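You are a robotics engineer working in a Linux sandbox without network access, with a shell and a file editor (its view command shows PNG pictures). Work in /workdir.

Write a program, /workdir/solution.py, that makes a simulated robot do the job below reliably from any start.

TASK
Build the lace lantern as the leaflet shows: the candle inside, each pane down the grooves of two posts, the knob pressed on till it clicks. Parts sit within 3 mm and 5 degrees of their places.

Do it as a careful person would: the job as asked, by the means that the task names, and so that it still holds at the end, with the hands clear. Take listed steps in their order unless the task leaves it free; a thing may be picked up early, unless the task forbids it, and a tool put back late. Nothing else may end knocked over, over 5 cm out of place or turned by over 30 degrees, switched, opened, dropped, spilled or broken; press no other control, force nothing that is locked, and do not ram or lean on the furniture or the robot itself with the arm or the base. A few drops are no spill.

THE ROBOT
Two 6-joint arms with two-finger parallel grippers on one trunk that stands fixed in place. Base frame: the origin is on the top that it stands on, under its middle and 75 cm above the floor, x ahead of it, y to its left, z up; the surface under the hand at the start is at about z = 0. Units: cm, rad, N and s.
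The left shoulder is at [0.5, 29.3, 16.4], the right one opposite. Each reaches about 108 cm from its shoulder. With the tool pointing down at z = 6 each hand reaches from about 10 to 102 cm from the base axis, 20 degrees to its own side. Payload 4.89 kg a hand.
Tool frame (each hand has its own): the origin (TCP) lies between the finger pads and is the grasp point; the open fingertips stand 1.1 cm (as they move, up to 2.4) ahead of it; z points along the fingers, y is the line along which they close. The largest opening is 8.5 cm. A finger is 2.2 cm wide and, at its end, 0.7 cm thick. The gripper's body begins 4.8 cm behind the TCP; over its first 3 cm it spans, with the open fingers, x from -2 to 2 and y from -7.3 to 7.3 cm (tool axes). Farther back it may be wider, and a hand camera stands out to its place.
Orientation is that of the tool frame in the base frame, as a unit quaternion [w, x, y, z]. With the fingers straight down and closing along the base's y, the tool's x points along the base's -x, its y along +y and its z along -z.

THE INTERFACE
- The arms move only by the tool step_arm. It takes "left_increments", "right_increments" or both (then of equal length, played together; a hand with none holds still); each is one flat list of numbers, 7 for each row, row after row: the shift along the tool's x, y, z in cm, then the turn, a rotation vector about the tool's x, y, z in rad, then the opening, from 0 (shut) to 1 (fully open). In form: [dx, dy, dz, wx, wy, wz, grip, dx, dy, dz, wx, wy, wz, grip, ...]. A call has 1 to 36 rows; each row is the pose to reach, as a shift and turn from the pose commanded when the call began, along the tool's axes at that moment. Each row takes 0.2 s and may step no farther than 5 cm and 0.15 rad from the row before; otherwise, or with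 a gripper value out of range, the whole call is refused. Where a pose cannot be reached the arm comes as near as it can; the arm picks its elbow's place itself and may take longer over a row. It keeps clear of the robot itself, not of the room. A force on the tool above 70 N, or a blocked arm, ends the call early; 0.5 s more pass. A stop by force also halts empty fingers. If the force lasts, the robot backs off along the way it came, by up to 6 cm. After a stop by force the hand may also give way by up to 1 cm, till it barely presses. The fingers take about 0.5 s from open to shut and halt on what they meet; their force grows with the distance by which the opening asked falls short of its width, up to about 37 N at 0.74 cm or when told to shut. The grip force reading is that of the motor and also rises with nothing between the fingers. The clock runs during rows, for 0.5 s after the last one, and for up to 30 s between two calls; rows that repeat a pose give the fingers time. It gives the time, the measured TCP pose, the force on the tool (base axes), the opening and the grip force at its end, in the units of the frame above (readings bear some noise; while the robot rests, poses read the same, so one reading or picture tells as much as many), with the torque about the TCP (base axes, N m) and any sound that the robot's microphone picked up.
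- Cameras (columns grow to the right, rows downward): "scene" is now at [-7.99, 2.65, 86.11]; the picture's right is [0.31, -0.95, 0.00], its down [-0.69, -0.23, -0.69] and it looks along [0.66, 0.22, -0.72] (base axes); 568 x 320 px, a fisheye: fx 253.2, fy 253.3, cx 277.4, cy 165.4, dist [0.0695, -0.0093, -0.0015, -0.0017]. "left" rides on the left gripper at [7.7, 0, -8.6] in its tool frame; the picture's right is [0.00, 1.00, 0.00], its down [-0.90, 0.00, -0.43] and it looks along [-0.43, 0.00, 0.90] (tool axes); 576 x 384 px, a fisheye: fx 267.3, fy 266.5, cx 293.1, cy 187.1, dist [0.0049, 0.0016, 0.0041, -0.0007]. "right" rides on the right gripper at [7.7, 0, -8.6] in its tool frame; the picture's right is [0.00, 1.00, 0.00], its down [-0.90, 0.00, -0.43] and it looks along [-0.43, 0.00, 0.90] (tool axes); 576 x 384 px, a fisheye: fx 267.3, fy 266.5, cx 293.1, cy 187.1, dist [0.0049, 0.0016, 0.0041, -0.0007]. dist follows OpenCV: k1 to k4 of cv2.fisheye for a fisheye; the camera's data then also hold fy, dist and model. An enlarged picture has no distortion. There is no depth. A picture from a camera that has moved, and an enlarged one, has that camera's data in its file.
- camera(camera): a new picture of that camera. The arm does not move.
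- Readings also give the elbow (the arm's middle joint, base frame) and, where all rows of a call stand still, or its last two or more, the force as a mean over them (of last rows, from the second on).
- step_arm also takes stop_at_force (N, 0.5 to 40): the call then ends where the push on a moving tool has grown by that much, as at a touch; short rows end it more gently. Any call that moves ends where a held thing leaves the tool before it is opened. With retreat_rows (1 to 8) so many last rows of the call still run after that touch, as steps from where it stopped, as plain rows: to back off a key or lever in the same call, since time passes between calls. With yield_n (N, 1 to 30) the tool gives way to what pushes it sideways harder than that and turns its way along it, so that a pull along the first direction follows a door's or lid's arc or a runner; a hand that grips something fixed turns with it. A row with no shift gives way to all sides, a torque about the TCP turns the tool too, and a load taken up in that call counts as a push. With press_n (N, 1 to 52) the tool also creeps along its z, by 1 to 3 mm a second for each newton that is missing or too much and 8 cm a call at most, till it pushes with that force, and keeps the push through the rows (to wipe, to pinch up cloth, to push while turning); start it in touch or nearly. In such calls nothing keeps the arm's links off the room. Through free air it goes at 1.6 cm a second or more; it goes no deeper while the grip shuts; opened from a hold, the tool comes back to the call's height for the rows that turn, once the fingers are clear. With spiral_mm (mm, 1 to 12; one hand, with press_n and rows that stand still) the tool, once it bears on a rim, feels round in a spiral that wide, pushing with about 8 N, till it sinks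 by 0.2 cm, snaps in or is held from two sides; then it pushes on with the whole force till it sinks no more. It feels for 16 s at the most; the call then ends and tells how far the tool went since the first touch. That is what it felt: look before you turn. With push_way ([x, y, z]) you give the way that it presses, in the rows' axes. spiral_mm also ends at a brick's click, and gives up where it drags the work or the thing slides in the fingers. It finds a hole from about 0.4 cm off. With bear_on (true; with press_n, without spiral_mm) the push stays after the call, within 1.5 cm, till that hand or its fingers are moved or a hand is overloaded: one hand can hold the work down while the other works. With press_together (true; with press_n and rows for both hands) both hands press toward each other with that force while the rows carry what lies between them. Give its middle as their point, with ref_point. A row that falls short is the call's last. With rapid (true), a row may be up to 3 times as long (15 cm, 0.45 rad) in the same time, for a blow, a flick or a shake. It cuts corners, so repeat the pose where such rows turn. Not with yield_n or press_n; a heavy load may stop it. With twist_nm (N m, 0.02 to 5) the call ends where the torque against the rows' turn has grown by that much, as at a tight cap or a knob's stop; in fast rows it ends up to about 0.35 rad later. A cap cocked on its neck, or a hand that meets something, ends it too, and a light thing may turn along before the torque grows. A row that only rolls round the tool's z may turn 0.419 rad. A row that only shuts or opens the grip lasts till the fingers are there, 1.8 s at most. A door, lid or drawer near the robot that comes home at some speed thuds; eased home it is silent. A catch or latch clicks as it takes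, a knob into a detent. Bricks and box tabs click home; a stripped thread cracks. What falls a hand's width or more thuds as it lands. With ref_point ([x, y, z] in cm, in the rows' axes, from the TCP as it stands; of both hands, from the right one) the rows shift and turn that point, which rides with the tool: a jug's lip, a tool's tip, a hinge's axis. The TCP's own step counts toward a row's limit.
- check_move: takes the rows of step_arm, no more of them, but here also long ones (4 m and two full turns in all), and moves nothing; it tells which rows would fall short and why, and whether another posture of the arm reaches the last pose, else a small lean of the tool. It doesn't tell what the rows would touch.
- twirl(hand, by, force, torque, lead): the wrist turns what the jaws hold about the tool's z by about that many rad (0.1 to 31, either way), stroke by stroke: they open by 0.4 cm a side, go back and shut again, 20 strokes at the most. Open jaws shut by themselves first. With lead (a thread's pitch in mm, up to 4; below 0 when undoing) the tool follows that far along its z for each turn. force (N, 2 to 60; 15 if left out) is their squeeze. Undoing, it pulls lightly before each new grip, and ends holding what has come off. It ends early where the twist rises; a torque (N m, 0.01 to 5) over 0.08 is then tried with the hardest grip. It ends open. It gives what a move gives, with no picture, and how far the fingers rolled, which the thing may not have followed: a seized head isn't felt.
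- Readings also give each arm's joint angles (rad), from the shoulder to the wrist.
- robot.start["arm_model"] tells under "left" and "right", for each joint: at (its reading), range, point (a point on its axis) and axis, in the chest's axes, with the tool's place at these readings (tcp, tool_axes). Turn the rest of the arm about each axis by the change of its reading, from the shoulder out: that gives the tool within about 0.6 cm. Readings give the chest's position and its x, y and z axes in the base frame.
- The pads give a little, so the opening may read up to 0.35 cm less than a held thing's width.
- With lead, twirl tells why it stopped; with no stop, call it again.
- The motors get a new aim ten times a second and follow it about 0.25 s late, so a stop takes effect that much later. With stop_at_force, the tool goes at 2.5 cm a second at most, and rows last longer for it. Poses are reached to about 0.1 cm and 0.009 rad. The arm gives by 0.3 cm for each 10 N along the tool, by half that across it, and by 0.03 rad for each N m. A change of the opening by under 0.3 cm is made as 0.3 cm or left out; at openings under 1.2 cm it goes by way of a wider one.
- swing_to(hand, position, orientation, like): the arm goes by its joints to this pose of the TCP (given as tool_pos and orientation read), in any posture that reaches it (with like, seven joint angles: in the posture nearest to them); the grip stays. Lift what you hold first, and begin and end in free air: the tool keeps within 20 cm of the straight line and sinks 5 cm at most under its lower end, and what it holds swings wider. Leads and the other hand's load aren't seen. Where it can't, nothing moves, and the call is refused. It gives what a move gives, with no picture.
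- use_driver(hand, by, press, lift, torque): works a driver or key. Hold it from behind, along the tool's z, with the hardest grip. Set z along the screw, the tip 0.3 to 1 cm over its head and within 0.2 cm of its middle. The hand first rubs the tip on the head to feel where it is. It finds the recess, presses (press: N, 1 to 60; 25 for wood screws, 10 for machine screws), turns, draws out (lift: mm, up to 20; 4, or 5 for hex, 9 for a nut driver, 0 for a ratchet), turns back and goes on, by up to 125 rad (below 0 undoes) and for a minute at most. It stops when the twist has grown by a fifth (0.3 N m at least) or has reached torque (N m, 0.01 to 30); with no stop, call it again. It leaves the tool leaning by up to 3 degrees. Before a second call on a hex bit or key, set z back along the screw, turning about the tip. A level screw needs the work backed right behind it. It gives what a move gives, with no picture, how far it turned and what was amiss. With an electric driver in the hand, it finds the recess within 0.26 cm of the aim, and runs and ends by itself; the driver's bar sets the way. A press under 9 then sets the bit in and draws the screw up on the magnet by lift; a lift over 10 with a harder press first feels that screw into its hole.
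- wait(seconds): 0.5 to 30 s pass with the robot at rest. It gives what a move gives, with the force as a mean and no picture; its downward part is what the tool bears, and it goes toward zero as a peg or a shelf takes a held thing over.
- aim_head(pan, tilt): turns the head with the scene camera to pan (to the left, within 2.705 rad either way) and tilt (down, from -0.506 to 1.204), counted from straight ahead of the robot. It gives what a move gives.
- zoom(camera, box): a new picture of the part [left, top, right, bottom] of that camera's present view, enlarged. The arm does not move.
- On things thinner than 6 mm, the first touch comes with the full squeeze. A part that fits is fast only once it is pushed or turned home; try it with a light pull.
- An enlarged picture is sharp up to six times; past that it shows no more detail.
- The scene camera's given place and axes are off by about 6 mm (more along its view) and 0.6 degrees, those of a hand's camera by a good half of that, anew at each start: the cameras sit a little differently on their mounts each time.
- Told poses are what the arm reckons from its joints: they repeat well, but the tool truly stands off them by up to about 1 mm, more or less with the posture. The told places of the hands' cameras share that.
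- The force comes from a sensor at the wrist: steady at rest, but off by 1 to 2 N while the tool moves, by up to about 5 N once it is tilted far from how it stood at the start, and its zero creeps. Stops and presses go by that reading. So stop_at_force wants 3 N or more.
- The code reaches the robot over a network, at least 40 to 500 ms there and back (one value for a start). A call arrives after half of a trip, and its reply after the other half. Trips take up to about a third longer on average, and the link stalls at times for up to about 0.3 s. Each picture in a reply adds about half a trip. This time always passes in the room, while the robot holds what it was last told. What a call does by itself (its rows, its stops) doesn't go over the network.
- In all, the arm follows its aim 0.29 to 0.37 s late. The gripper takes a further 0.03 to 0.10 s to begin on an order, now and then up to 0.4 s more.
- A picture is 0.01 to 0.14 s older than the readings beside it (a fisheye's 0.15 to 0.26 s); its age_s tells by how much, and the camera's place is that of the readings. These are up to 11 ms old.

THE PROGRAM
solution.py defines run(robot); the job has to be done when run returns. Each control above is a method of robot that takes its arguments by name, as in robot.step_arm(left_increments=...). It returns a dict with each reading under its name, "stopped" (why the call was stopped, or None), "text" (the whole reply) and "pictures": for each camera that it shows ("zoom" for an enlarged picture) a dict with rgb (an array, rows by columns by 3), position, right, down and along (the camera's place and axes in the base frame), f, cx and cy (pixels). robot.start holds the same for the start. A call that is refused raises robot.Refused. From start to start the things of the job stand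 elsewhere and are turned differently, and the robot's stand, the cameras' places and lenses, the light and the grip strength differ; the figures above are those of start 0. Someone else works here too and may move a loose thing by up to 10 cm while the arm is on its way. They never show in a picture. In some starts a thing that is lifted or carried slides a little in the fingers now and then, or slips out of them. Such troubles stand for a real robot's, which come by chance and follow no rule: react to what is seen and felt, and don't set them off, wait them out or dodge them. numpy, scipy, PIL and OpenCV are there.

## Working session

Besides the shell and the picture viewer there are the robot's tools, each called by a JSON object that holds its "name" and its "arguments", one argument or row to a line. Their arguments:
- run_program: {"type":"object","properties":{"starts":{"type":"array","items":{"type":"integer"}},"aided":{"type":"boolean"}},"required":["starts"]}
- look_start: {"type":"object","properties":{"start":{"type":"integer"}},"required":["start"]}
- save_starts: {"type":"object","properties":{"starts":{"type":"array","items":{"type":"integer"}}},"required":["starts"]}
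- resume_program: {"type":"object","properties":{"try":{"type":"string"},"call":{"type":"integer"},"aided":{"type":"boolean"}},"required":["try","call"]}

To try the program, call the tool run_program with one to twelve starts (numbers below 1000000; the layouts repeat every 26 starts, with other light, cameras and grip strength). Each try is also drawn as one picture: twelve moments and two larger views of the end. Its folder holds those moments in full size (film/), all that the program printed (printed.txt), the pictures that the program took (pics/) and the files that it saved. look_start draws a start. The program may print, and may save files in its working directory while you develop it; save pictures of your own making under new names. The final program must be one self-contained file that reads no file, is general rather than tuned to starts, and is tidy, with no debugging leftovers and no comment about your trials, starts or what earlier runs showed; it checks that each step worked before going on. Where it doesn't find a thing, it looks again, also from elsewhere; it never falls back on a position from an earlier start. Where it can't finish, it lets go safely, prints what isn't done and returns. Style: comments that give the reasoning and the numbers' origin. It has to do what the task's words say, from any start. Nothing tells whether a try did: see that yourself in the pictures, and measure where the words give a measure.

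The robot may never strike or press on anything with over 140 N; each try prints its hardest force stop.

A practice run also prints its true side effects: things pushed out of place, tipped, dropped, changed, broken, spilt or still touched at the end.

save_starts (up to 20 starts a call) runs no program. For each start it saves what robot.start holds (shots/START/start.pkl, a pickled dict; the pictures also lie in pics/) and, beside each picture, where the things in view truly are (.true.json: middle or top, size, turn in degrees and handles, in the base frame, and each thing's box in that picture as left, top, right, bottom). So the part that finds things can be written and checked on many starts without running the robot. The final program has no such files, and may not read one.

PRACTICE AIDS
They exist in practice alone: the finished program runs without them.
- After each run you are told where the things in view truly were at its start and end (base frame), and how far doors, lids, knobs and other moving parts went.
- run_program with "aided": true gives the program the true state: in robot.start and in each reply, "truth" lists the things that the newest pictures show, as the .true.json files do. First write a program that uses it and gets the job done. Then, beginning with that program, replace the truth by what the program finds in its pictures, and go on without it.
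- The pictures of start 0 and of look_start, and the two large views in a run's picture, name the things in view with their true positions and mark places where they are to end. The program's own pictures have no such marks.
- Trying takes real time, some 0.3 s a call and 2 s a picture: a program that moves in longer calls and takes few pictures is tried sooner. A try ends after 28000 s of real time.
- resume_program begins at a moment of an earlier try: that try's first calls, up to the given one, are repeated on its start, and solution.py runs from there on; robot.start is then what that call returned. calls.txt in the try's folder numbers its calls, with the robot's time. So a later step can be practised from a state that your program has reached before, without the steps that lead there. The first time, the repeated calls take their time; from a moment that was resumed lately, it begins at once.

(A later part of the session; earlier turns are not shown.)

```bash
cd /workdir/dev; cat p5_find.py
```

```text
# --------------------------------------------------------------------------
# Finding things in pictures
# --------------------------------------------------------------------------

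def screens_of(pieces):
    return [solid for piece in pieces for solid in piece.solids()]


def move_together(pieces, motion):
    for piece in pieces:
        piece.T = motion @ piece.T


def ladder(reach, step):
    count = int(np.ceil(reach / step - 0.3))
    return np.arange(-count, count + 1) * step


def comb(pieces, view, frame, reach, step, around):
    """Motions from a grid along and about the axes of `frame`: those that lay the pieces on the most edges."""
    points = np.vstack([piece.points() for piece in pieces])
    blur = max(0.55 * step * view.pixels_per_cm(points.mean(0)), 0.5)
    soft = cv2.GaussianBlur(view.smooth, (0, 0), blur)
    gx, gy = (cv2.Sobel(soft, cv2.CV_32F, *order) * (np.hypot(blur, 0.8) / 8) for order in ((1, 0), (0, 1)))
    # Edge direction as a doubled angle; a step of 15 grey levels gets half of the full vote.
    field = np.dstack([np.sum(gx * gx - gy * gy, 2), np.sum(2 * gx * gy, 2)])
    field /= np.sum(gx * gx + gy * gy, 2, keepdims=True) + 100

    local = carry(inverse(frame), points)
    levers = [np.linalg.norm(np.delete(local, axis, 1), axis=1).max() for axis in range(3)]
    shifts = np.array(list(itertools.product(*(ladder(r, step) for r in reach[:3]))))
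    grid, scores = [], []
    for turn in itertools.product(*(ladder(r, 1.4 * step / lever) for r, lever in zip(reach[3:], levers))):
        motion = frame @ pose(turn=turn) @ inverse(frame)
        screens = [solid.moved(motion) for solid in screens_of(pieces)]
        world, along = [], []
        for piece in pieces:
            own = [solid for other, solid in zip([p for p in pieces for _ in p.kind.shape.solids], screens)
                   if other is not piece]
            shown, _, ways, _ = outline(view, piece.kind.shape, motion @ piece.T, around + own)
            world.append(carry(motion @ piece.T, shown))
            along.append(ways)
        thin = 1 + sum(map(len, world)) // 200
        world, along = np.vstack(world)[::thin], np.vstack(along)[::thin]
        wanted = np.c_[along[:, 1] ** 2 - along[:, 0] ** 2, -2 * along[:, 0] * along[:, 1]]
        votes = sample(field, view.project(world + (shifts @ frame[:3, :3].T)[:, None]))
        scores.append(np.sum(votes * wanted, axis=(1, 2)) / (len(world) + 10))
        grid.append(np.c_[shifts, np.tile(turn, (len(shifts), 1))])
    grid, scores = np.vstack(grid), np.concatenate(scores)
    # A coarse grid can rank wrongly, as where a row of panes also fits one slot farther on.
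    peaks, least = [], 0.7 * scores.max()
    while not peaks or len(peaks) < 3 and step > 0.2 and scores.max() > max(least, 0):
        peaks.append(grid[scores.argmax()])
        scores[np.linalg.norm((grid - peaks[-1]) * (1, 1, 1, *levers), axis=1) < 3 * step] = -np.inf
    return peaks


def matches_of(pieces, view, reach, around):
    return [Match(view, piece.kind.shape, piece.T, reach, around + screens_of(p for p in pieces if p is not piece))
            for piece in pieces]


def locate(pieces, view, frame, reach, others=(), slack=None):
    """Moves the pieces, as one body, to where the picture shows them; returns how well they fit there.

    They may be off by `reach` (three shifts and three turns in the axes of `frame`). The fine fit
    also frees what `slack` gives a width."""
    around, reach = screens_of(others), np.asarray(reach, float)
    slack = reach if slack is None else np.maximum(reach, slack)
    first = [piece.T for piece in pieces]

    def place(x):
        for piece, T in zip(pieces, first):
            piece.T = frame @ pose(x[:3], x[3:]) @ inverse(frame) @ T
        return [piece.T for piece in pieces]

    scale = view.pixels_per_cm(np.mean([piece.points().mean(0) for piece in pieces], 0))
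    step = np.clip(reach[:2].max() / 7, max(0.1, 1.2 / scale), 1.0)
    coarse, fine = max(0.7 * step * scale, 1.0), np.hypot(0.7, 0.02 * scale)
    results = []
    for x in comb(pieces, view, frame, reach, step, around):
        for spread in np.geomspace(coarse, fine, 2 + int(np.log2(coarse / fine + 0.5))):
            place(x)
            x, _ = settle(matches_of(pieces, view, 2 * spread + 1.5, around), place, x, slack, spread, 4)
        results.append((agreement(pieces, view, around), x))
    fit, x = max(results, key=lambda result: result[0])
    place(x)
    return fit


def agreement(pieces, view, around):
    """From 0 to 1: the share of the pieces' edges that the picture shows, less if little is in view."""
    spread = np.hypot(1.5, 0.05 * view.pixels_per_cm(pieces[0].points().mean(0)))
    matches = matches_of(pieces, view, 2 * spread, around)
    weights = np.concatenate([m.misfit(piece.T, spread)[1] for m, piece in zip(matches, pieces)])
    return weights.sum() / (len(weights) + 3) * enough(len(weights), [m.share for m in matches])


def enough(count, shares):
    """1 where so many edge points, or such shares of them, are enough to judge by; less where they aren't."""
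    return min(1, max(2.5 * np.mean(shares), count / 120))


def exposure(pieces, view, around):
    """From 0 to 1: whether enough of the pieces is in view. The picture itself isn't looked at."""
    outlines = [outline(view, piece.kind.shape, piece.T, around + screens_of(p for p in pieces if p is not piece))
                for piece in pieces]
    return enough(sum(len(points) for points, *_ in outlines), [share for *_, share in outlines])


def follow_up(pieces, view, frame, reaches, others, play):
    """Like locate, for pieces that most likely lie within `play` of where they were. Few edges in view
    can fit in more than one way, so a pose from each wider one of `reaches` has to fit clearly better."""
    first = [piece.T for piece in pieces]
    best, poses = -1, first
    for reach in [np.zeros(6), *reaches]:
        for piece, T in zip(pieces, first):
            piece.T = T
        fit = locate(pieces, view, frame, reach, others, play)
        if fit > best + 0.06:
            best, poses = fit, [piece.T for piece in pieces]
    for piece, T in zip(pieces, poses):
        piece.T = T
    return best


def locate_standing(group, view, reach, others):
    """Like locate, for a thing on the table, with the parts that stand in it, within `reach` cm."""
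    holder, *parts = group
    for part in parts:
        part.seat(holder, part.place)
    turn = min(reach / 10, 0.3) if holder.kind.period else 0
    fit = locate(group, view, holder.T, (reach, reach, 0, 0, 0, turn), others, (0, 0, 0.1, 0, 0, 0))
    if holder.kind.holds[0] and fit > 0.2:
        # Stored parts lean by up to 3 degrees, each its own way, which misleads a fit of the whole.
        locate([holder], view, holder.T, (0.4, 0.7, 0, 0, 0, 0.02), [*others, *parts])
        for part in parts:
            part.seat(holder, part.place)
            locate_stored(part, view, [*others, *(piece for piece in group if piece is not part)], True)
        fit = agreement(group, view, screens_of(others))
    return fit


def locate_stored(part, view, others, afresh=False):
    """Measures a post in the board or a pane in the rack, above all its top. The rack's slots are
    open-ended, so a pane that is measured `afresh` may stand anywhere along its own."""
    top, play = shifted(part.T, 10 * UP), (0.1, 0.1, 0.1, 0.01, 0.004, 0.03)
    if part.kind is POST:
        return locate([part], view, top, (0.4, 0.4, 0, 0, 0, 0), others, play)
    fit = locate([part], view, top, (0.4, 0.6, 0, 0.06, 0, 0), others, play)
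    return follow_up([part], view, part.T, [(4, 0, 0, 0, 0, 0)], others, play) if afresh else fit


def locate_held(part, view, pinch, others):
    """Measures a part in the hand. It can slide between the pads, mostly straight down, and swing about
    their closing line, the y of `pinch`; but it stays flat against them."""
    frame = pinch.copy()
    frame[:3, 0] = unit(np.cross(pinch[:3, 1], UP))
    frame[:3, 2] = np.cross(frame[:3, 0], frame[:3, 1])
    reaches = [(0, 0, 3.5, 0, 0, 0), (0.4, 0, 0.9, 0, 0.12, 0)]
    if part.kind is PANE:
        locate_edge_on(part, view, frame)
        reaches = []
    elif part.kind is ROOF:
        reaches.append((0, 0, 0.9, 0, 0, 0.35))         # it can also spin on its round collar
    return follow_up([part], view, frame, reaches, others, (0.08, 0.05, 0.08, 0.006, 0.006, 0.02))


def locate_edge_on(pane, view, frame):
    """Moves a pane in the hand within its plane, the x and z of `frame`, to where the picture shows it.

    The hand's camera sees it as a red stripe, whose two ends are corners. Those leave one way free, so the
    least shift and swing win; sliding down (z) is what panes mostly do."""
    warm, cold, _ = view.tints()
    redness = np.clip((warm + cold) / 0.4, 0, 1)        # a pane has about 0.55, wood and white paper 0
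    eye = carry(inverse(pane.T), view.eye)
    side = np.sign(eye[0])
    ends = np.array([(4.75 * side, 0, 0.35) if abs(eye[0]) > 5.2 else (4.55 * side, 0, 11.8), (-4.45 * side, 0, 11.93)])
    steps = np.array([-0.55, -0.35, -0.18, -0.06, 0.06, 0.18, 0.35, 0.55])
    probes = carry(inverse(frame) @ pane.T, ends[:, None] + np.sign(ends[:, None, :1]) * steps[:, None] * (1, 0, 0))
    grid = np.array(list(itertools.product(ladder(0.6, 0.1), np.arange(-3.6, 1, 0.06), ladder(0.4, 0.008))))
    x, z, swing = grid.T[..., None, None]
    cos, sin = np.cos(swing), np.sin(swing)
    moved = np.stack([x + cos * probes[..., 0] + sin * probes[..., 2], probes[..., 1] + 0 * x,
                      z - sin * probes[..., 0] + cos * probes[..., 2]], -1)
    world = carry(frame, moved)
    drops = sample(redness, view.project(world)) @ (-np.sign(steps) / 4)
    shown = view.shows(world[:, :, 3].reshape(-1, 3)).reshape(drops.shape)
    scores = np.where(shown, drops, 0.25).sum(1) - np.abs(grid) @ (0.25, 0.04, 1.6)
    x, z, swing = grid[scores.argmax()]
    pane.T = frame @ pose((x, 0, z), (0, swing, 0)) @ inverse(frame) @ pane.T


def coloured(pieces, view, others):
    """The share of the pieces' skin in view that has their colour, less that share of the halo round them."""
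    kind = pieces[0].kind
    mask, screens = view.colour(kind.colour).astype(np.float32), screens_of(others)
    skin = np.vstack([carry(piece.T, piece.kind.skin) for piece in pieces if piece.kind.colour == kind.colour])
    shares = []
    for points in (skin, carry(pieces[0].T, kind.halo)):
        points = points[view.shows(points, screens)]
        shares.append(sample(mask, view.project(points)).sum() / (len(points) + 1))
    return shares[0] - shares[1]


def stock(kind, T):
    """A new piece, followed by the parts that stand in it if it is a holder."""
    pieces = [Piece(kind, T)]
    for place in kind.holds[1]:
        pieces.append(Piece(kind.holds[0], T))
        pieces[-1].seat(pieces[0], place)
    return pieces


CELL = 0.5
TABLE = np.stack(np.meshgrid(np.arange(-24, 100, CELL), np.arange(-90, 104, CELL), [0.0], indexing="ij"), -1)[:, :, 0]


def uncovered(view, pieces):
    """The pixels whose line of sight reaches the table past the robot and the known pieces."""
    pixels = np.stack(np.meshgrid(*(np.arange(1, size, 3.0) for size in view.size)), -1)
    free = view.shows(view.on_plane(pixels.reshape(-1, 2), 0), screens_of(pieces), 0.4).reshape(pixels.shape[:2])
    free = cv2.resize(free.astype(np.float32), tuple(map(int, view.size)), interpolation=cv2.INTER_NEAREST)
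    return np.pad(free[1:-1, 1:-1], 1)


def hunches(pieces, view, free, area):
    """Poses on the table, best first, at which the first of a group of pieces would explain the colours:
    its own colour on its skin (up to 1 point) and bare wood round it (up to 0.6)."""
    kind, origin = pieces[0].kind, inverse(pieces[0].T)
    skin = np.vstack([carry(origin @ piece.T, piece.kind.skin) for piece in pieces if piece.kind.colour == kind.colour])
    terms = []
    for points, colour, weight in ((skin, kind.colour, 1.0), (kind.halo, "wood", 0.6)):
        mask = view.colour(colour).astype(np.float32)
        # Posts and panes are only a few pixels wide, and their fringes take on a mixed colour.
        votes = (2 * (cv2.dilate(mask, np.ones((3, 3))) if kind.holds[0] and colour != "wood" else mask) - 1) * free
        heights = points[:, 2].round(1)
        layers = {z: sample(votes, view.project(TABLE + z * UP)) * np.float32(weight / len(points)) for z in set(heights)}
        terms += [(point / CELL, layers[z]) for point, z in zip(points, heights)]
    radius = np.hypot(skin[:, 0], skin[:, 1]).max()
    period = kind.period if len(pieces) == 1 + len(kind.holds[1]) else 2 * np.pi
    best, best_yaw = np.full(area.shape, -1, np.float32), np.zeros(area.shape)
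    for yaw in np.arange(0, period, min(0.12, 1.6 / radius)) if period else [0.0]:
        turn = level(0, 0, 0, yaw)[:2, :3]
        score = sum(np.roll(layer, -np.rint(turn @ point).astype(int), (0, 1)) for point, layer in terms)
        best_yaw[score > best] = yaw
        best = np.maximum(best, score)
    best = cv2.GaussianBlur(best, (0, 0), 0.8) * area
    found = []
    while best.max() > 0.6 and len(found) < 3:
        cell = np.unravel_index(best.argmax(), best.shape)
        found.append(level(*TABLE[cell], best_yaw[cell]))
        best[np.linalg.norm(TABLE - TABLE[cell], axis=2) < max(4, radius)] = 0
    return found


def unexplained(view, kind, pieces):
    """A vote for each pixel that a part of this kind shows there. The vote is faint where a known piece
    has the same colour or may hide the part, and amid patches much larger than the part."""
    alike = [piece for piece in pieces if piece.kind is LEAFLET or piece.kind.colour == kind.colour and not piece.kind.holds[0]]
    mask = view.colour(kind.colour).astype(np.float32)
    new = mask * uncovered(view, alike)
    wide = cv2.blur(new, (int(5 * np.ptp(kind.points[:, 0]) * view.focal[0] / 40) | 1,) * 2)
    votes = 0.3 * (2 * mask - 1) + 0.7 * (new - (1 - mask) * uncovered(view, pieces)) - wide * new
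    return np.pad(cv2.GaussianBlur(votes, (0, 0), 1.0)[1:-1, 1:-1], 1)


def tumbled_hunches(kind, views, votes, spot, allowed, chance):
    """Poses, best first, in which a part that fell near `spot` would explain the colour in all views.

    Random poses are drawn along the lines of sight to that colour: upright, on the side or upside down.
    The best of each sort are then improved by ever smaller random changes. `allowed` tests positions."""
    middle = kind.height / 2 * UP
    body = chance.uniform(kind.points.min(0), kind.points.max(0), (2000, 3))
    body = body[np.any([solid.hides(body, body[0] + 1e6 * UP) & solid.hides(body, body[0] - 1e6 * UP)
                        for solid in kind.shape.solids], 0)][:70] - middle

    def score(positions, turns):
        world = positions[:, None] + body @ turns.as_matrix().transpose(0, 2, 1)
        seen = sum(sample(image, view.project(world)).mean(1) for view, image in zip(views, votes)) / len(views)
        sunk = np.maximum(-world[..., 2].min(1), 0)
        return seen - 0.5 * sunk - 0.004 * np.linalg.norm(positions[:, :2] - spot, axis=1)

    seeds = np.vstack([view.on_plane(chance.choice(np.argwhere(image > 0.5)[:, ::-1], 4000), kind.height * chance.random(4000) / 2 +
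                                     np.maximum(chance.uniform(-16, 16, 4000), 0))
                       for view, image in zip(views, votes) if image.max() > 0.5] + [np.zeros((0, 3))])
    seeds, found = seeds[allowed(seeds)], []
    for tip in (0, QUARTER, np.pi)[:1 if kind is FRAME else 3] if len(seeds) else ():
        spins = chance.uniform(0, 2 * np.pi, (len(seeds), 2))
        turns = Rotation.from_euler("zyz", np.c_[spins[:, 0].round(9) // QUARTER * QUARTER, np.full(len(seeds), tip), spins[:, 1]])
        best = np.argsort(-score(seeds, turns))[:12]
        positions, turns = seeds[best], turns[best]
        for size in np.geomspace(1, 0.1, 16):
            steps = chance.normal(0, size, (len(best), 40, 6)) * (0.7, 0.7, 0.7, 0.15, 0.15, 0.25)
            steps[:, 0] = 0
            moved = (positions[:, None] + steps[..., :3]).reshape(-1, 3)
            turned = Rotation.from_rotvec(steps[..., 3:].reshape(-1, 3)) * turns[np.repeat(np.arange(len(best)), 40)]
            scores = score(moved, turned).reshape(len(best), 40)
            winners = scores.argmax(1) + 40 * np.arange(len(best))
            positions, turns = moved[winners], turned[winners]
        found += [(value, pose(position, turn) @ pose(-middle))
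                  for value, position, turn in zip(scores.max(1), positions, turns.as_rotvec())]
    return [T for value, T in sorted(found, key=lambda entry: -entry[0]) if value > 0.15]


def locate_tumbled(piece, views, others, reach):
    """Fits all six freedoms of a part, from up to `reach` cm off, to several views. Returns the worst view's fit."""
    first, frame, around = piece.T, pose(piece.middle()), screens_of(others)

    def place(x):
        piece.T = frame @ pose(x[:3], x[3:]) @ inverse(frame) @ first
        return [piece.T] * len(views)

    scale, x = np.mean([view.pixels_per_cm(frame[:3, 3]) for view in views]), np.zeros(6)
    for spread in np.geomspace(max(0.6 * reach * scale, 1.5), np.hypot(0.7, 0.02 * scale), 5):
        place(x)
        matches = [Match(view, piece.kind.shape, piece.T, 2 * spread + 1.5, around) for view in views]
        x, _ = settle(matches, place, x, np.repeat([reach, reach / 2], 3), spread, 3)
    return min(agreement([piece], view, around) for view in views)


def table_colour(view):
    """The table top's log ratios of red and of blue to green: it is the commonest brown before the robot."""
    points = TABLE[::4, ::4].reshape(-1, 3)
    points = points[np.linalg.norm(points - (30, 0, 0), axis=1) < 70]
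    log = np.log(sample(view.smooth, view.project(points[view.shows(points)])) + 4)
    ratios = log[:, [0, 2]] - log[:, [1]]
    brown = np.all(np.abs(ratios - (0.32, -0.29)) < 0.14, axis=1)
    return np.median(ratios[brown], axis=0) if brown.sum() > 20 else np.array([0.3, -0.27])


def table_corner(wood):
    """The pose of the table's far right corner, where the walls meet: x points ahead along the right
    wall. It is the corner that takes in the most cells seen as wood (above 0) and the fewest seen as
    something else; those count less, as things on the table aren't wood either."""
    points, votes = TABLE[::2, ::2].reshape(-1, 3), np.clip(wood[::2, ::2].ravel(), -0.15, 1)
    best = -np.inf, None
    for yaw in np.radians(np.arange(-40, 41)):
        local = points @ level(0, 0, 0, yaw)[:3, :3]
        total = np.histogram2d(local[:, 0], -local[:, 1], np.arange(-160, 161), weights=votes)[0].cumsum(0).cumsum(1)
        ahead, right = np.unravel_index(total.argmax(), total.shape)
        if total.max() > best[0]:
            best = total.max(), level(0, 0, 0, yaw) @ pose((ahead - 159, 159 - right, 0))
    return best[1]
```

```bash
cd /workdir/dev; cat p6_arm.py p7_room.py
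```

```text
# --------------------------------------------------------------------------
# The robot: arms and cameras
# --------------------------------------------------------------------------

class Trouble(Exception):
    """A step didn't go as planned; the robot looks again and has another go."""


class Stuck(Exception):
    """The job can't go on."""


# The camera mast between the arms: foot, bracket, leaning pole, and the stretch that elbows must give a wide berth.
MAST = [rod(np.zeros(3), 6 * UP, 4.6), block((-10, -2.8, 6), (7.4, 2.8, 11.5)),
        rod(np.array([0.0, 0, 11]), np.array([-10.0, 0, 83]), 4.5),
        rod(np.array([-7.0, 0, 38]), np.array([-9.0, 0, 56]), 7.0)]


class Arm:
    def __init__(self, robot, name):
        self.robot, self.name = robot, name
        root = np.add(robot.start["chest position"], robot.start["arm_model"][name]["point"][0])
        self.linkage = Linkage(1 if name == "right" else -1, root)
        self.note(robot.start)
        self.aim = self.T                   # the pose last commanded, from which rows are counted
        self.opening = self.width           # the opening asked of the fingers
        self.load, self.hold = None, None   # the piece in the hand and its pose in the tool frame
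        self.grasp = self.held_width = self.partner = self.camera = None
        self.heard = ""                     # sounds picked up during its moves

    def note(self, reply):
        w, x, y, z = reply[self.name + "_orientation"]
        self.T = pose(reply[self.name + "_tool_pos"], Rotation.from_quat([x, y, z, w]).as_rotvec())
        self.q = np.delete(reply[self.name + "_joint angles"], 2)
        self.width = reply[self.name + "_width"]
        self.force = np.array(reply[self.name + "_contact_force"])
        self.reply = reply

    def rows(self, poses):
        grip = min(self.opening / FULL_OPENING, 1.0)
        steps = [inverse(self.aim) @ T for T in poses]
        return {self.name + "_increments": [float(v) for T in steps for v in (*T[:3, 3], *turn_of(T), grip)]}

    def play(self, poses, checked=False, **options):
        """Runs one row for each pose. Returns why the robot stopped short, if it did."""
        poses = list(poses)
        while poses:
            # A call takes 36 rows, and its turns have to stay under half a turn.
            turned = np.cumsum([0] + [np.linalg.norm(turn_of(inverse(a) @ b)) for a, b in zip(poses, poses[1:36])])
            count = int(np.sum(turned < 2.8))
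            try:
                if checked and not self.can(poses[:count]):
                    raise Trouble(f"the {self.name} arm can't take that way")
                self.note(self.robot.step_arm(**self.rows(poses[:count]), **options))
            except self.robot.Refused as refusal:
                raise Trouble(f"a move was refused ({refusal})") from None
            self.reckon([self.aim, *poses[:count]])
            self.heard += f" {self.reply.get('heard', '')}"
            if self.load:
                self.mind_load()
            if self.reply["stopped"]:
                return self.reply["stopped"]
            poses = poses[count:]
        return None

    def mind_load(self):
        piece = self.load
        piece.T = self.T @ self.hold
        if self.width < min(self.held_width / 2, 0.4) or "left the tool" in (self.reply["stopped"] or ""):
            piece.astray, self.load = True, None
            raise Trouble(f"the {piece.kind.name} left the fingers")

    def reckon(self, poses):
        """Keeps track of the commanded pose. The tool comes to rest within 1 mm of it, now on this side
        and now on that, so a single reading only nudges the estimate."""
        if self.reply["stopped"]:
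            way = np.vstack([between(a, b, 12) for a, b in zip(poses, poses[1:])])
            poses = [way[np.linalg.norm(way[:, :3, 3] - self.T[:3, 3], axis=1).argmin()]]
        off = inverse(poses[-1]) @ self.T
        near = np.linalg.norm(off[:3, 3]) < 0.3 and np.linalg.norm(turn_of(off)) < 0.02
        reset = "now the measured" in (self.reply["stopped"] or "")
        self.aim = between(poses[-1], self.T, 6)[1] if near and not reset else self.T

    def follow(self, legs):
        """Travels along legs of joint rows, easing into and out of each."""
        pace, poses = 3.5 if self.load else 4.5, []
        for leg in legs:
            way = self.linkage.chain(leg)[0]
            # Rows needed: within the limits of 5 cm and 0.15 rad, and with no joint turning much faster.
            effort = np.cumsum([0] + [max(np.linalg.norm(b[:3, 3] - a[:3, 3]) / pace,
                                          np.linalg.norm(turn_of(inverse(a) @ b)) / 0.135, np.abs(turn).max() / 0.16)
                                      for a, b, turn in zip(way, way[1:], np.diff(leg, axis=0))])
            if effort[-1] > 0.01:
                count = int(np.ceil(effort[-1])) + 2
                speed = np.minimum(np.minimum(np.arange(count, 0, -1), np.arange(count) + 1) / 3, 1)
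                marks = np.cumsum(speed) / speed.sum() * effort[-1]
                poses += list(self.linkage.chain(np.column_stack([np.interp(marks, effort, j) for j in leg.T]))[0])
        if poses:
            self.expect(self.play(poses, checked=True), poses[-1])

    def can(self, poses):
        """Whether the controller, which also keeps the robot clear of itself, would follow these poses."""
        rows = self.rows(poses)
        turns = np.reshape(rows[self.name + "_increments"], (-1, 7))[:, 3:6]
        jumps = np.flatnonzero(np.linalg.norm(np.diff(turns, axis=0), axis=1) > 3)
        rows = self.rows(poses[:jumps[0] + 1]) if len(jumps) else rows
        return "fall short" not in self.robot.check_move(**rows)["text"]

    def expect(self, stopped, T):
        if stopped or np.linalg.norm(self.T[:3, 3] - T[:3, 3]) > 1.5:
            raise Trouble(f"the {self.name} arm stopped short ({stopped})")

    def line(self, T, pace):
        move = inverse(self.aim) @ T
        rows = max(np.linalg.norm(move[:3, 3]) / pace, np.linalg.norm(turn_of(move)) / 0.08)
        return list(between(self.aim, T, 2 + int(rows))[1:])

    def go(self, T, pace=2.0):
        """A straight move, at `pace` cm a row, and a row at rest for the arm to settle."""
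        self.expect(self.play(self.line(T, pace) + [T]), T)

    def feel(self, T, force, pace):
        """A straight move that ends at a touch. Returns whether it did."""
        return bool(self.play(self.line(T, pace), stop_at_force=force))

    def grip(self, opening):
        self.opening = opening
        self.play([self.aim])

    def screens(self):
        """The arm as it hides things from another camera."""
        middles, radii = self.linkage.spheres(self.q, hand_spheres(self.width))
        feet = [self.linkage.root * (1, 1, share) for share in (0, 0.3, 0.6, 1.1)]
        return Balls(np.vstack([middles[0], feet]), np.r_[radii + 0.5, np.full(4, 7.4)])

    def own_screens(self):
        """The arm as it hides things from its own camera: its inner links, the palm, and each finger's pad and links."""
        balls, tip, half = self.screens(), fingertip(self.width), self.width / 2
        inner = np.r_[:sum(LINK_SPHERES[:3]), -4:0]
        screens = [Balls(balls.middles[inner], balls.radii[inner]), Solid.box((-2, -4, -9), (1.5, 4, -5.3)).moved(self.T)]
        for T in (self.T, self.T @ pose(turn=(0, 0, np.pi))):
            screens += [Solid.box((-1.15, half + 0.03, tip - 3.9), (1.15, half + 1.1, tip + 0.05)).moved(T),
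                        Solid.box((-2.0, half + 0.3, -9), (2.0, 7.5, tip - 3.6)).moved(T)]
        return screens


class Camera:
    """The head's camera, or that of `arm`."""

    def __init__(self, robot, name, arms, arm=None):
        self.robot, self.name, self.arms, self.arm = robot, name, arms, arm
        self.mount = np.eye(4)      # how it truly sits, from how it is told to
        self.trust = 0.0            # how well that explains the pictures of the fingers, from 0 to 1
        self.in_tool = inverse(arm.T) @ View(robot.start["pictures"][name]).told if arm else None
        self.table = None
        self.wide = self.dress(robot.start["pictures"][name])
        self.table = self.wide.table = table_colour(self.wide)

    def dress(self, picture):
        if self.arm:
            # The told places of tool and camera each err by 1 mm with the posture, but the two are fixed together.
            picture = {**picture, "position": (self.arm.T @ self.in_tool)[:3, 3]}
        view = View(picture, self.mount)
        view.table = self.table
        view.screens = [arm.screens() for arm in self.arms if arm is not self.arm]
        view.screens += self.arm.own_screens() if self.arm else []
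        view.screens += [Balls(np.linspace((0, 0, 0), (-8, 0, 66), 16), np.full(16, 4.6)),
                         Solid.box((-10, -2.8, 6), (7.4, 2.8, 11.5))]
        return view

    def picture(self):
        self.wide = self.dress(self.robot.camera(camera=self.name)["pictures"][self.name])
        return self.wide

    def lens(self, T):
        """The wide view's geometry with the tool at T."""
        self.wide.told = T @ self.in_tool
        self.wide.remount(self.mount)
        return self.wide

    def zoom(self, points, margin):
        """An enlarged picture of these points, with `margin` cm around them."""
        wide = self.lens(self.arm.T) if self.arm else self.wide
        pixels = wide.project(points)
        edge = margin * wide.pixels_per_cm(points.mean(0)) + 6
        middle = np.clip((pixels.min(0) + pixels.max(0)) / 2, 48, wide.size - 48)
        # Under 96 px, a box is enlarged beyond the six times that add detail.
        half = np.clip((pixels.max(0) - pixels.min(0)) / 2 + edge, 48, 230)
        box = np.r_[np.maximum(middle - half, 0), np.minimum(middle + half, wide.size)]
        return self.robot.zoom(camera=self.name, box=[int(v) for v in box])["pictures"]["zoom"]

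    def enlarge(self, points, margin):
        return self.dress(self.zoom(points, margin))

    def calibrate(self):
        """Finds how a hand's camera truly sits, from pictures of the wide open fingers.

        It is told only within some 4 mm, and sockets take a post from 1.5 mm off."""
        T, pads = self.arm.T, Piece(PADS, self.arm.T)
        both = View(self.zoom(pads.points(), 0.3))
        locate([pads], both, T, (0.9, 0.9, 0.9, 0, 0, 0), (), (0, 0, 0, 0.01, 0.01, 0.01))
        self.mount = inverse(both.told) @ T @ inverse(pads.T) @ both.told
        points = PADS.shape.points
        views = [View(self.zoom(carry(T, points[side * points[:, 1] > 0]), 0.4)) for side in (-1, 1)]

        def place(x):
            for view in views:
                view.remount(pose(x[:3], x[3:]))
            return [T, T]

        x = np.r_[self.mount[:3, 3], turn_of(self.mount)]
        for spread in (4, 2, 1):
            place(x)
            matches = [Match(view, PADS.shape, T, 2 * spread + 2) for view in views]
            x, _ = settle(matches, place, x, [0.5] * 3 + [0.01] * 3, spread)
        self.mount = pose(x[:3], x[3:])
        self.trust = min(match.misfit(T, 2.0)[1].mean() for match in matches)


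# --------------------------------------------------------------------------
# The room: what stands where, how to find it, and how to get about
# --------------------------------------------------------------------------

def points_of(pieces):
    return np.vstack([piece.points() for piece in pieces])


class Room:
    def __init__(self, robot):
        self.robot = robot
        self.arms = [Arm(robot, "left"), Arm(robot, "right")]
        for arm, partner in zip(self.arms, self.arms[::-1]):
            arm.partner, arm.camera = partner, Camera(robot, arm.name, self.arms, arm)
        self.head = Camera(robot, "scene", self.arms)
        self.pieces = []
        # Large things come first: once found, they rule out false hunches for the small ones.
        self.missing = [stock(kind, np.eye(4)) for kind in (LEAFLET, BASE, FRAME, RACK, BOARD, ROOF, CANDLE, CUP, KNOB)]
        self.wood = np.zeros(TABLE.shape[:2], np.float32)
        self.seen = np.zeros(TABLE.shape[:2], bool)
        self.corner = None
        self.doubted = []       # where a thing was thought to be, and wasn't
        self.ghost = []         # the boxes of the thing being looked for: it may be there after all
        self.chance = np.random.default_rng(0)

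    def all(self, kind):
        return [piece for piece in self.pieces if piece.kind is kind]

    def others(self, pieces):
        return [piece for piece in self.pieces if piece not in pieces]

    def group(self, piece):
        """What moves along if the piece is moved: its holder, and then the parts in that."""
        holder = piece.holder or piece
        return [holder] + [other for other in self.pieces if other.holder is holder]

    def lantern(self):
        return self.group(self.all(BASE)[0])

    def area(self, points=TABLE):
        """Which points lie inside the walls and within the arms' reach."""
        local = carry(inverse(self.corner), points)
        return (local[..., 0] < 0) & (local[..., 1] > 0) & (np.linalg.norm(points - (20, 0, 0), axis=-1) < 72)

    # ---- looking for things

    def survey(self):
        for arm in self.arms:
            arm.camera.calibrate()
        # This tilt takes in the table from the arms' feet to the top of the leaflet.
        self.robot.aim_head(pan=0.0, tilt=1.1)
        self.scan(self.head)
        self.search()

    def scan(self, camera):
        """Looks for all that is missing in one wide picture, and checks each hunch in an enlarged one."""
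        view = camera.picture()
        free = uncovered(view, self.pieces)
        wood = (2 * view.colour("wood") - 1).astype(np.float32) * free
        self.wood += sample(wood, view.project(TABLE)) * (TABLE[..., 0] > 0)
        self.corner = table_corner(self.wood)
        for group in list(self.missing):
            for T in hunches(group, view, free, self.area()):
                move_together(group, T @ inverse(group[0].T))
                # Colour alone may be a slot off on a rack or board, and some way off on the leaflet.
                if self.try_at(group, camera, 5 if group[0].kind in (RACK, BOARD, LEAFLET) else 2):
                    free = uncovered(view, self.pieces)
                    break
        self.mark_seen(view)

    def mark_seen(self, view):
        """A cell counts as seen when a thing on it, some 4 cm across, would have shown."""
        self.seen |= cv2.erode(sample(uncovered(view, self.all(LEAFLET)), view.project(TABLE)), np.ones((9, 9))) > 0.5

    def try_at(self, group, camera, reach):
        """Whether a missing group lies within `reach` cm of its poses; if so, it is entered where it is."""
        for _ in range(2):
            hunch, view = group[0].T, camera.enlarge(points_of(group), reach + 0.5)
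            fit = locate_standing(group, view, reach, self.pieces)
            # At the rim of the search, a better fit may lie just beyond it.
            if fit < 0.35 or np.linalg.norm((group[0].T - hunch)[:3, 3]) < 0.7 * reach:
                break
            self.lay_flat(group)
        # The edges have to agree; colour, which a glint can spoil, makes up for a middling fit. Other round
        # yellow things fit the cup by up to 0.5, and a place where a close look has failed needs more still.
        doubted = any(np.linalg.norm(group[0].T[:2, 3] - spot) < 3 for spot in self.doubted)
        least = 0.58 if doubted else 0.54 if group[0].kind is CUP else 0.45
        if fit < least or fit + 0.4 * coloured(group, view, self.pieces) < 0.68:
            return False
        self.lay_flat(group)
        self.pieces, self.ghost = self.pieces + group, []
        self.missing.remove(group)
        return True

    def search(self, spot=None):
        """Looks from new places with the hands' cameras until nothing is missing, first of all near `spot`."""
        for look in range(14):
            if not self.missing:
                return
            if look in (5, 10):
                self.seen[:] = False        # a glint may have disguised it: look at everything from other sides
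            with contextlib.suppress(Trouble):
                self.scan(self.new_vantage(spot))
            if self.missing and look % 2:
                self.scan(self.head)
        if self.missing:
            raise Stuck("can't find the " + " or the ".join(group[0].kind.name for group in self.missing))

    def new_vantage(self, spot, earlier=()):
        """Moves a hand's camera to where it shows much of the table not yet seen, if possible from
        another side than the `earlier` views. Returns that camera."""
        cells = TABLE[::6, ::6][(self.area() & ~self.seen)[::6, ::6]]
        middle = np.mean([piece.T[:2, 3] for piece in self.pieces] or [(30, 0)], 0)
        worth = np.exp(-np.linalg.norm(cells[:, :2] - (middle if spot is None else spot), axis=1) / (20 if spot is None else 8))
        # The shoulders sweep low enough to hit posts and panes, so they hardly turn till those are found.
        turn = 1.3 if self.all(BOARD) and self.all(RACK) else 0.02
        options = []
        for arm in self.arms:
            clearance, home = self.clearance(arm), arm.q
            allowed = np.minimum(clearance.spare(home), 0)
            for _ in range(150):
                lean, dip, swivel = self.chance.uniform((-0.7, -0.5, 1.1), (0.6, 0.5, 2.0))
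                elbow = self.chance.uniform(1.1, 1.9) - lean
                q = np.array([home[0] + self.chance.uniform(-turn, turn), lean, elbow, lean + elbow - dip, swivel,
                              self.chance.uniform(-2.8, 2.8)])
                (T,), _ = arm.linkage.chain(q)
                # Above the leaflet's height the hand is also clear of what isn't known yet.
                if T[2, 3] < 31 or not arm.linkage.sound(q) or np.any(clearance.spare(q) < allowed - 0.1):
                    continue
                lens = arm.camera.lens(T)
                balls, radii = arm.linkage.spheres(q, hand_spheres(arm.width)[2:])
                apart = np.r_[:sum(LINK_SPHERES[:4]), sum(LINK_SPHERES):len(radii)]
                lens.screens = [Balls(balls[0, apart], radii[apart] + 1), arm.partner.screens()]
                shown = lens.shows(cells, screens_of(self.all(LEAFLET))) & (unit(lens.eye - cells)[:, 2] > 0.6)
                fresh = min([np.linalg.norm((lens.eye - view.eye)[:2]) / 30 for view in earlier] + [1])
                options.append((fresh * worth[shown].sum() / (1 + 0.08 * np.abs(q - home).sum()), arm, clearance, q))
        for _, arm, clearance, q in sorted(options, key=lambda option: -option[0])[:25]:
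            legs = clearance.route(arm.q, q, 10)
            if legs:
                with contextlib.suppress(Trouble):
                    arm.follow(legs)
                    return arm.camera
        raise Trouble("no arm can move to look")

    def refind(self, group, camera):
        """Finds pieces that aren't where they were thought to be, beginning with the camera at hand."""
        self.doubted.append(group[0].T[:2, 3])
        self.forget(group)
        if not self.try_at(group, camera, 11):
            self.scan(camera)
        if self.missing:
            self.scan(self.head)
        self.search(self.doubted[-1])

    def forget(self, group):
        self.pieces, self.ghost = self.others(group), [b for piece in group for b in piece.blocks()]
        self.missing.append(group)
        self.seen[:] = False

    def seek(self, piece):
        """Finds a part that may have fallen and lie any way up: by its colour, then by its edges from two sides."""
        kind, others, spot = piece.kind, self.others([piece]), piece.middle()[:2]
        views, votes, close, wrong = [], [], [], []

        def allowed(points):
            apart = [np.linalg.norm(points - middle, axis=1) > 3 for middle in wrong]
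            return np.all([self.area(points), *apart], axis=0)

        self.seen[:] = False
        for _ in range(12):
            camera = self.new_vantage(spot, views[-3:])
            views.append(camera.picture())
            votes.append(unexplained(views[-1], kind, others))
            guesses = tumbled_hunches(kind, views[-3:], votes[-3:], spot, allowed, self.chance)
            if not guesses:
                self.mark_seen(views[-1])
                continue
            guess = Piece(kind, guesses[0])
            spot, self.seen[:] = guess.middle()[:2], False
            close = [view for view in [*close, camera.enlarge(guess.points(), 2.5)]
                     if exposure([guess], view, screens_of(others)) > 0.9]
            fits = []
            for T in guesses if len(close) > 1 else ():
                guess.T = T
                fits.append((locate_tumbled(guess, close[-2:], others, 0.5), guess.T))
            fit, T = max(fits, key=lambda entry: entry[0], default=(0, None))
            print(f"   seek {kind.name} guesses {len(guesses)} close {len(close)} fit {fit:.2f} {_fmt(guesses[0])} {T is not None and _fmt(T)}")
            if fit > 0.45:
                piece.T, piece.holder, piece.astray = T, None, False
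                return
            if len(close) > 3:
                wrong, close = wrong + [Piece(kind, guesses[0]).middle()], []
        raise Stuck(f"can't find the {kind.name} again")

    # ---- getting about

    def obstacles(self, arm, without=(), partner=True):
        walls = [block((0, -50, -5), (50, 250, 150), self.corner), block((-250, -50, -5), (50, 0, 150), self.corner)]
        blocks = [block((-100, -150, -10), (150, 150, 0)), *walls, *MAST, arm.partner.linkage.foot, *self.ghost]
        blocks += [b for piece in self.pieces if piece not in without and piece is not arm.load for b in piece.blocks()]
        return blocks + (arm.partner.linkage.blocks(arm.partner.q) if partner else [])

    def clearance(self, arm, extra=()):
        """For travel as things stand."""
        load = carry(arm.hold, arm.load.kind.points) if arm.load else np.zeros((0, 3))
        widths = [arm.width] if arm.load else [arm.width, arm.opening]
        return Clearance(arm.linkage, self.obstacles(arm) + list(extra), widths, TRAVEL_MARGIN, load)

    def route(self, arm, goal, insist):
        """An arm's way to a posture, or None. If it may `insist`, the other arm is first moved off that way."""
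        clearance = self.clearance(arm)
        legs = clearance.route(arm.q, goal, 20 + 40 * insist)
        if legs is None and insist:
            clearance.boxes = Boxes(self.obstacles(arm, partner=False))
            legs = clearance.route(arm.q, goal)
            if legs:
                self.make_way(arm.partner, np.vstack(legs), insist=False)
        return legs

    def travel(self, arm, T):
        goal = arm.linkage.joints(T)
        legs = None if goal is None else self.route(arm, goal[0], True)
        if legs is None:
            raise Trouble(f"the {arm.name} arm has no clear way")
        arm.follow(legs)

    def make_way(self, arm, path, extra=(), insist=True):
        """Moves an idle arm off the joint rows `path` that its partner is to take, and off the boxes `extra`."""
        middles, radii = arm.partner.linkage.spheres(path[::1 + len(path) // 150], hand_spheres(FULL_OPENING))

        def gap(q):
            return (Boxes(arm.linkage.blocks(q)).distances(middles).min(axis=(0, 2)) - radii).min()

        parked = self.clearance(arm, extra)
        if gap(arm.q) > 4 and not (extra and parked.spare(arm.q)[..., -1 - len(extra):-1].min() < 0):
            return
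        parked.boxes, options = Boxes(self.obstacles(arm, partner=False) + list(extra)), []
        for heading, lean, bend in itertools.product(np.arange(-1.6, 2.85, 0.2), (-0.75, -0.45, -0.1, 0.25),
                                                     (1.2, 1.5, 1.8)):
            for roll in (arm.q[5], 0.0):
                q = np.array([heading, lean, bend - lean, bend, np.pi / 2, roll])
                if arm.linkage.chain(q)[0][0, 2, 3] > 29 and arm.linkage.sound(q) and parked.spare(q).min() > 0:
                    if gap(q) > 2:
                        options.append((4 * max(9 - gap(q), 0) + np.abs(q - arm.q) @ (3, 2, 2, 0, 0, 0.5), q))
                    break
        postures, now = [q for _, q in sorted(options, key=lambda option: option[0])], self.clearance(arm)
        # Where the arms bar each other's ways, the other one has to step aside first.
        tries = [(q, False) for q in postures if now.spare(q).min() > 0][:30] + [(q, True) for q in postures[:6] * insist]
        for q, firmly in tries:
            with contextlib.suppress(Trouble):
                legs = self.route(arm, q, firmly)
                if legs:
                    return arm.follow(legs)
        raise Trouble(f"the {arm.name} arm can't make way")

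    @staticmethod
    def lay_flat(pieces):
        """Sets a group back onto the table top, which a fit in one picture lets it leave a little."""
        T = pieces[0].T
        move_together(pieces, level(*T[:2, 3], 0, yaw_of(T)) @ inverse(T))
```

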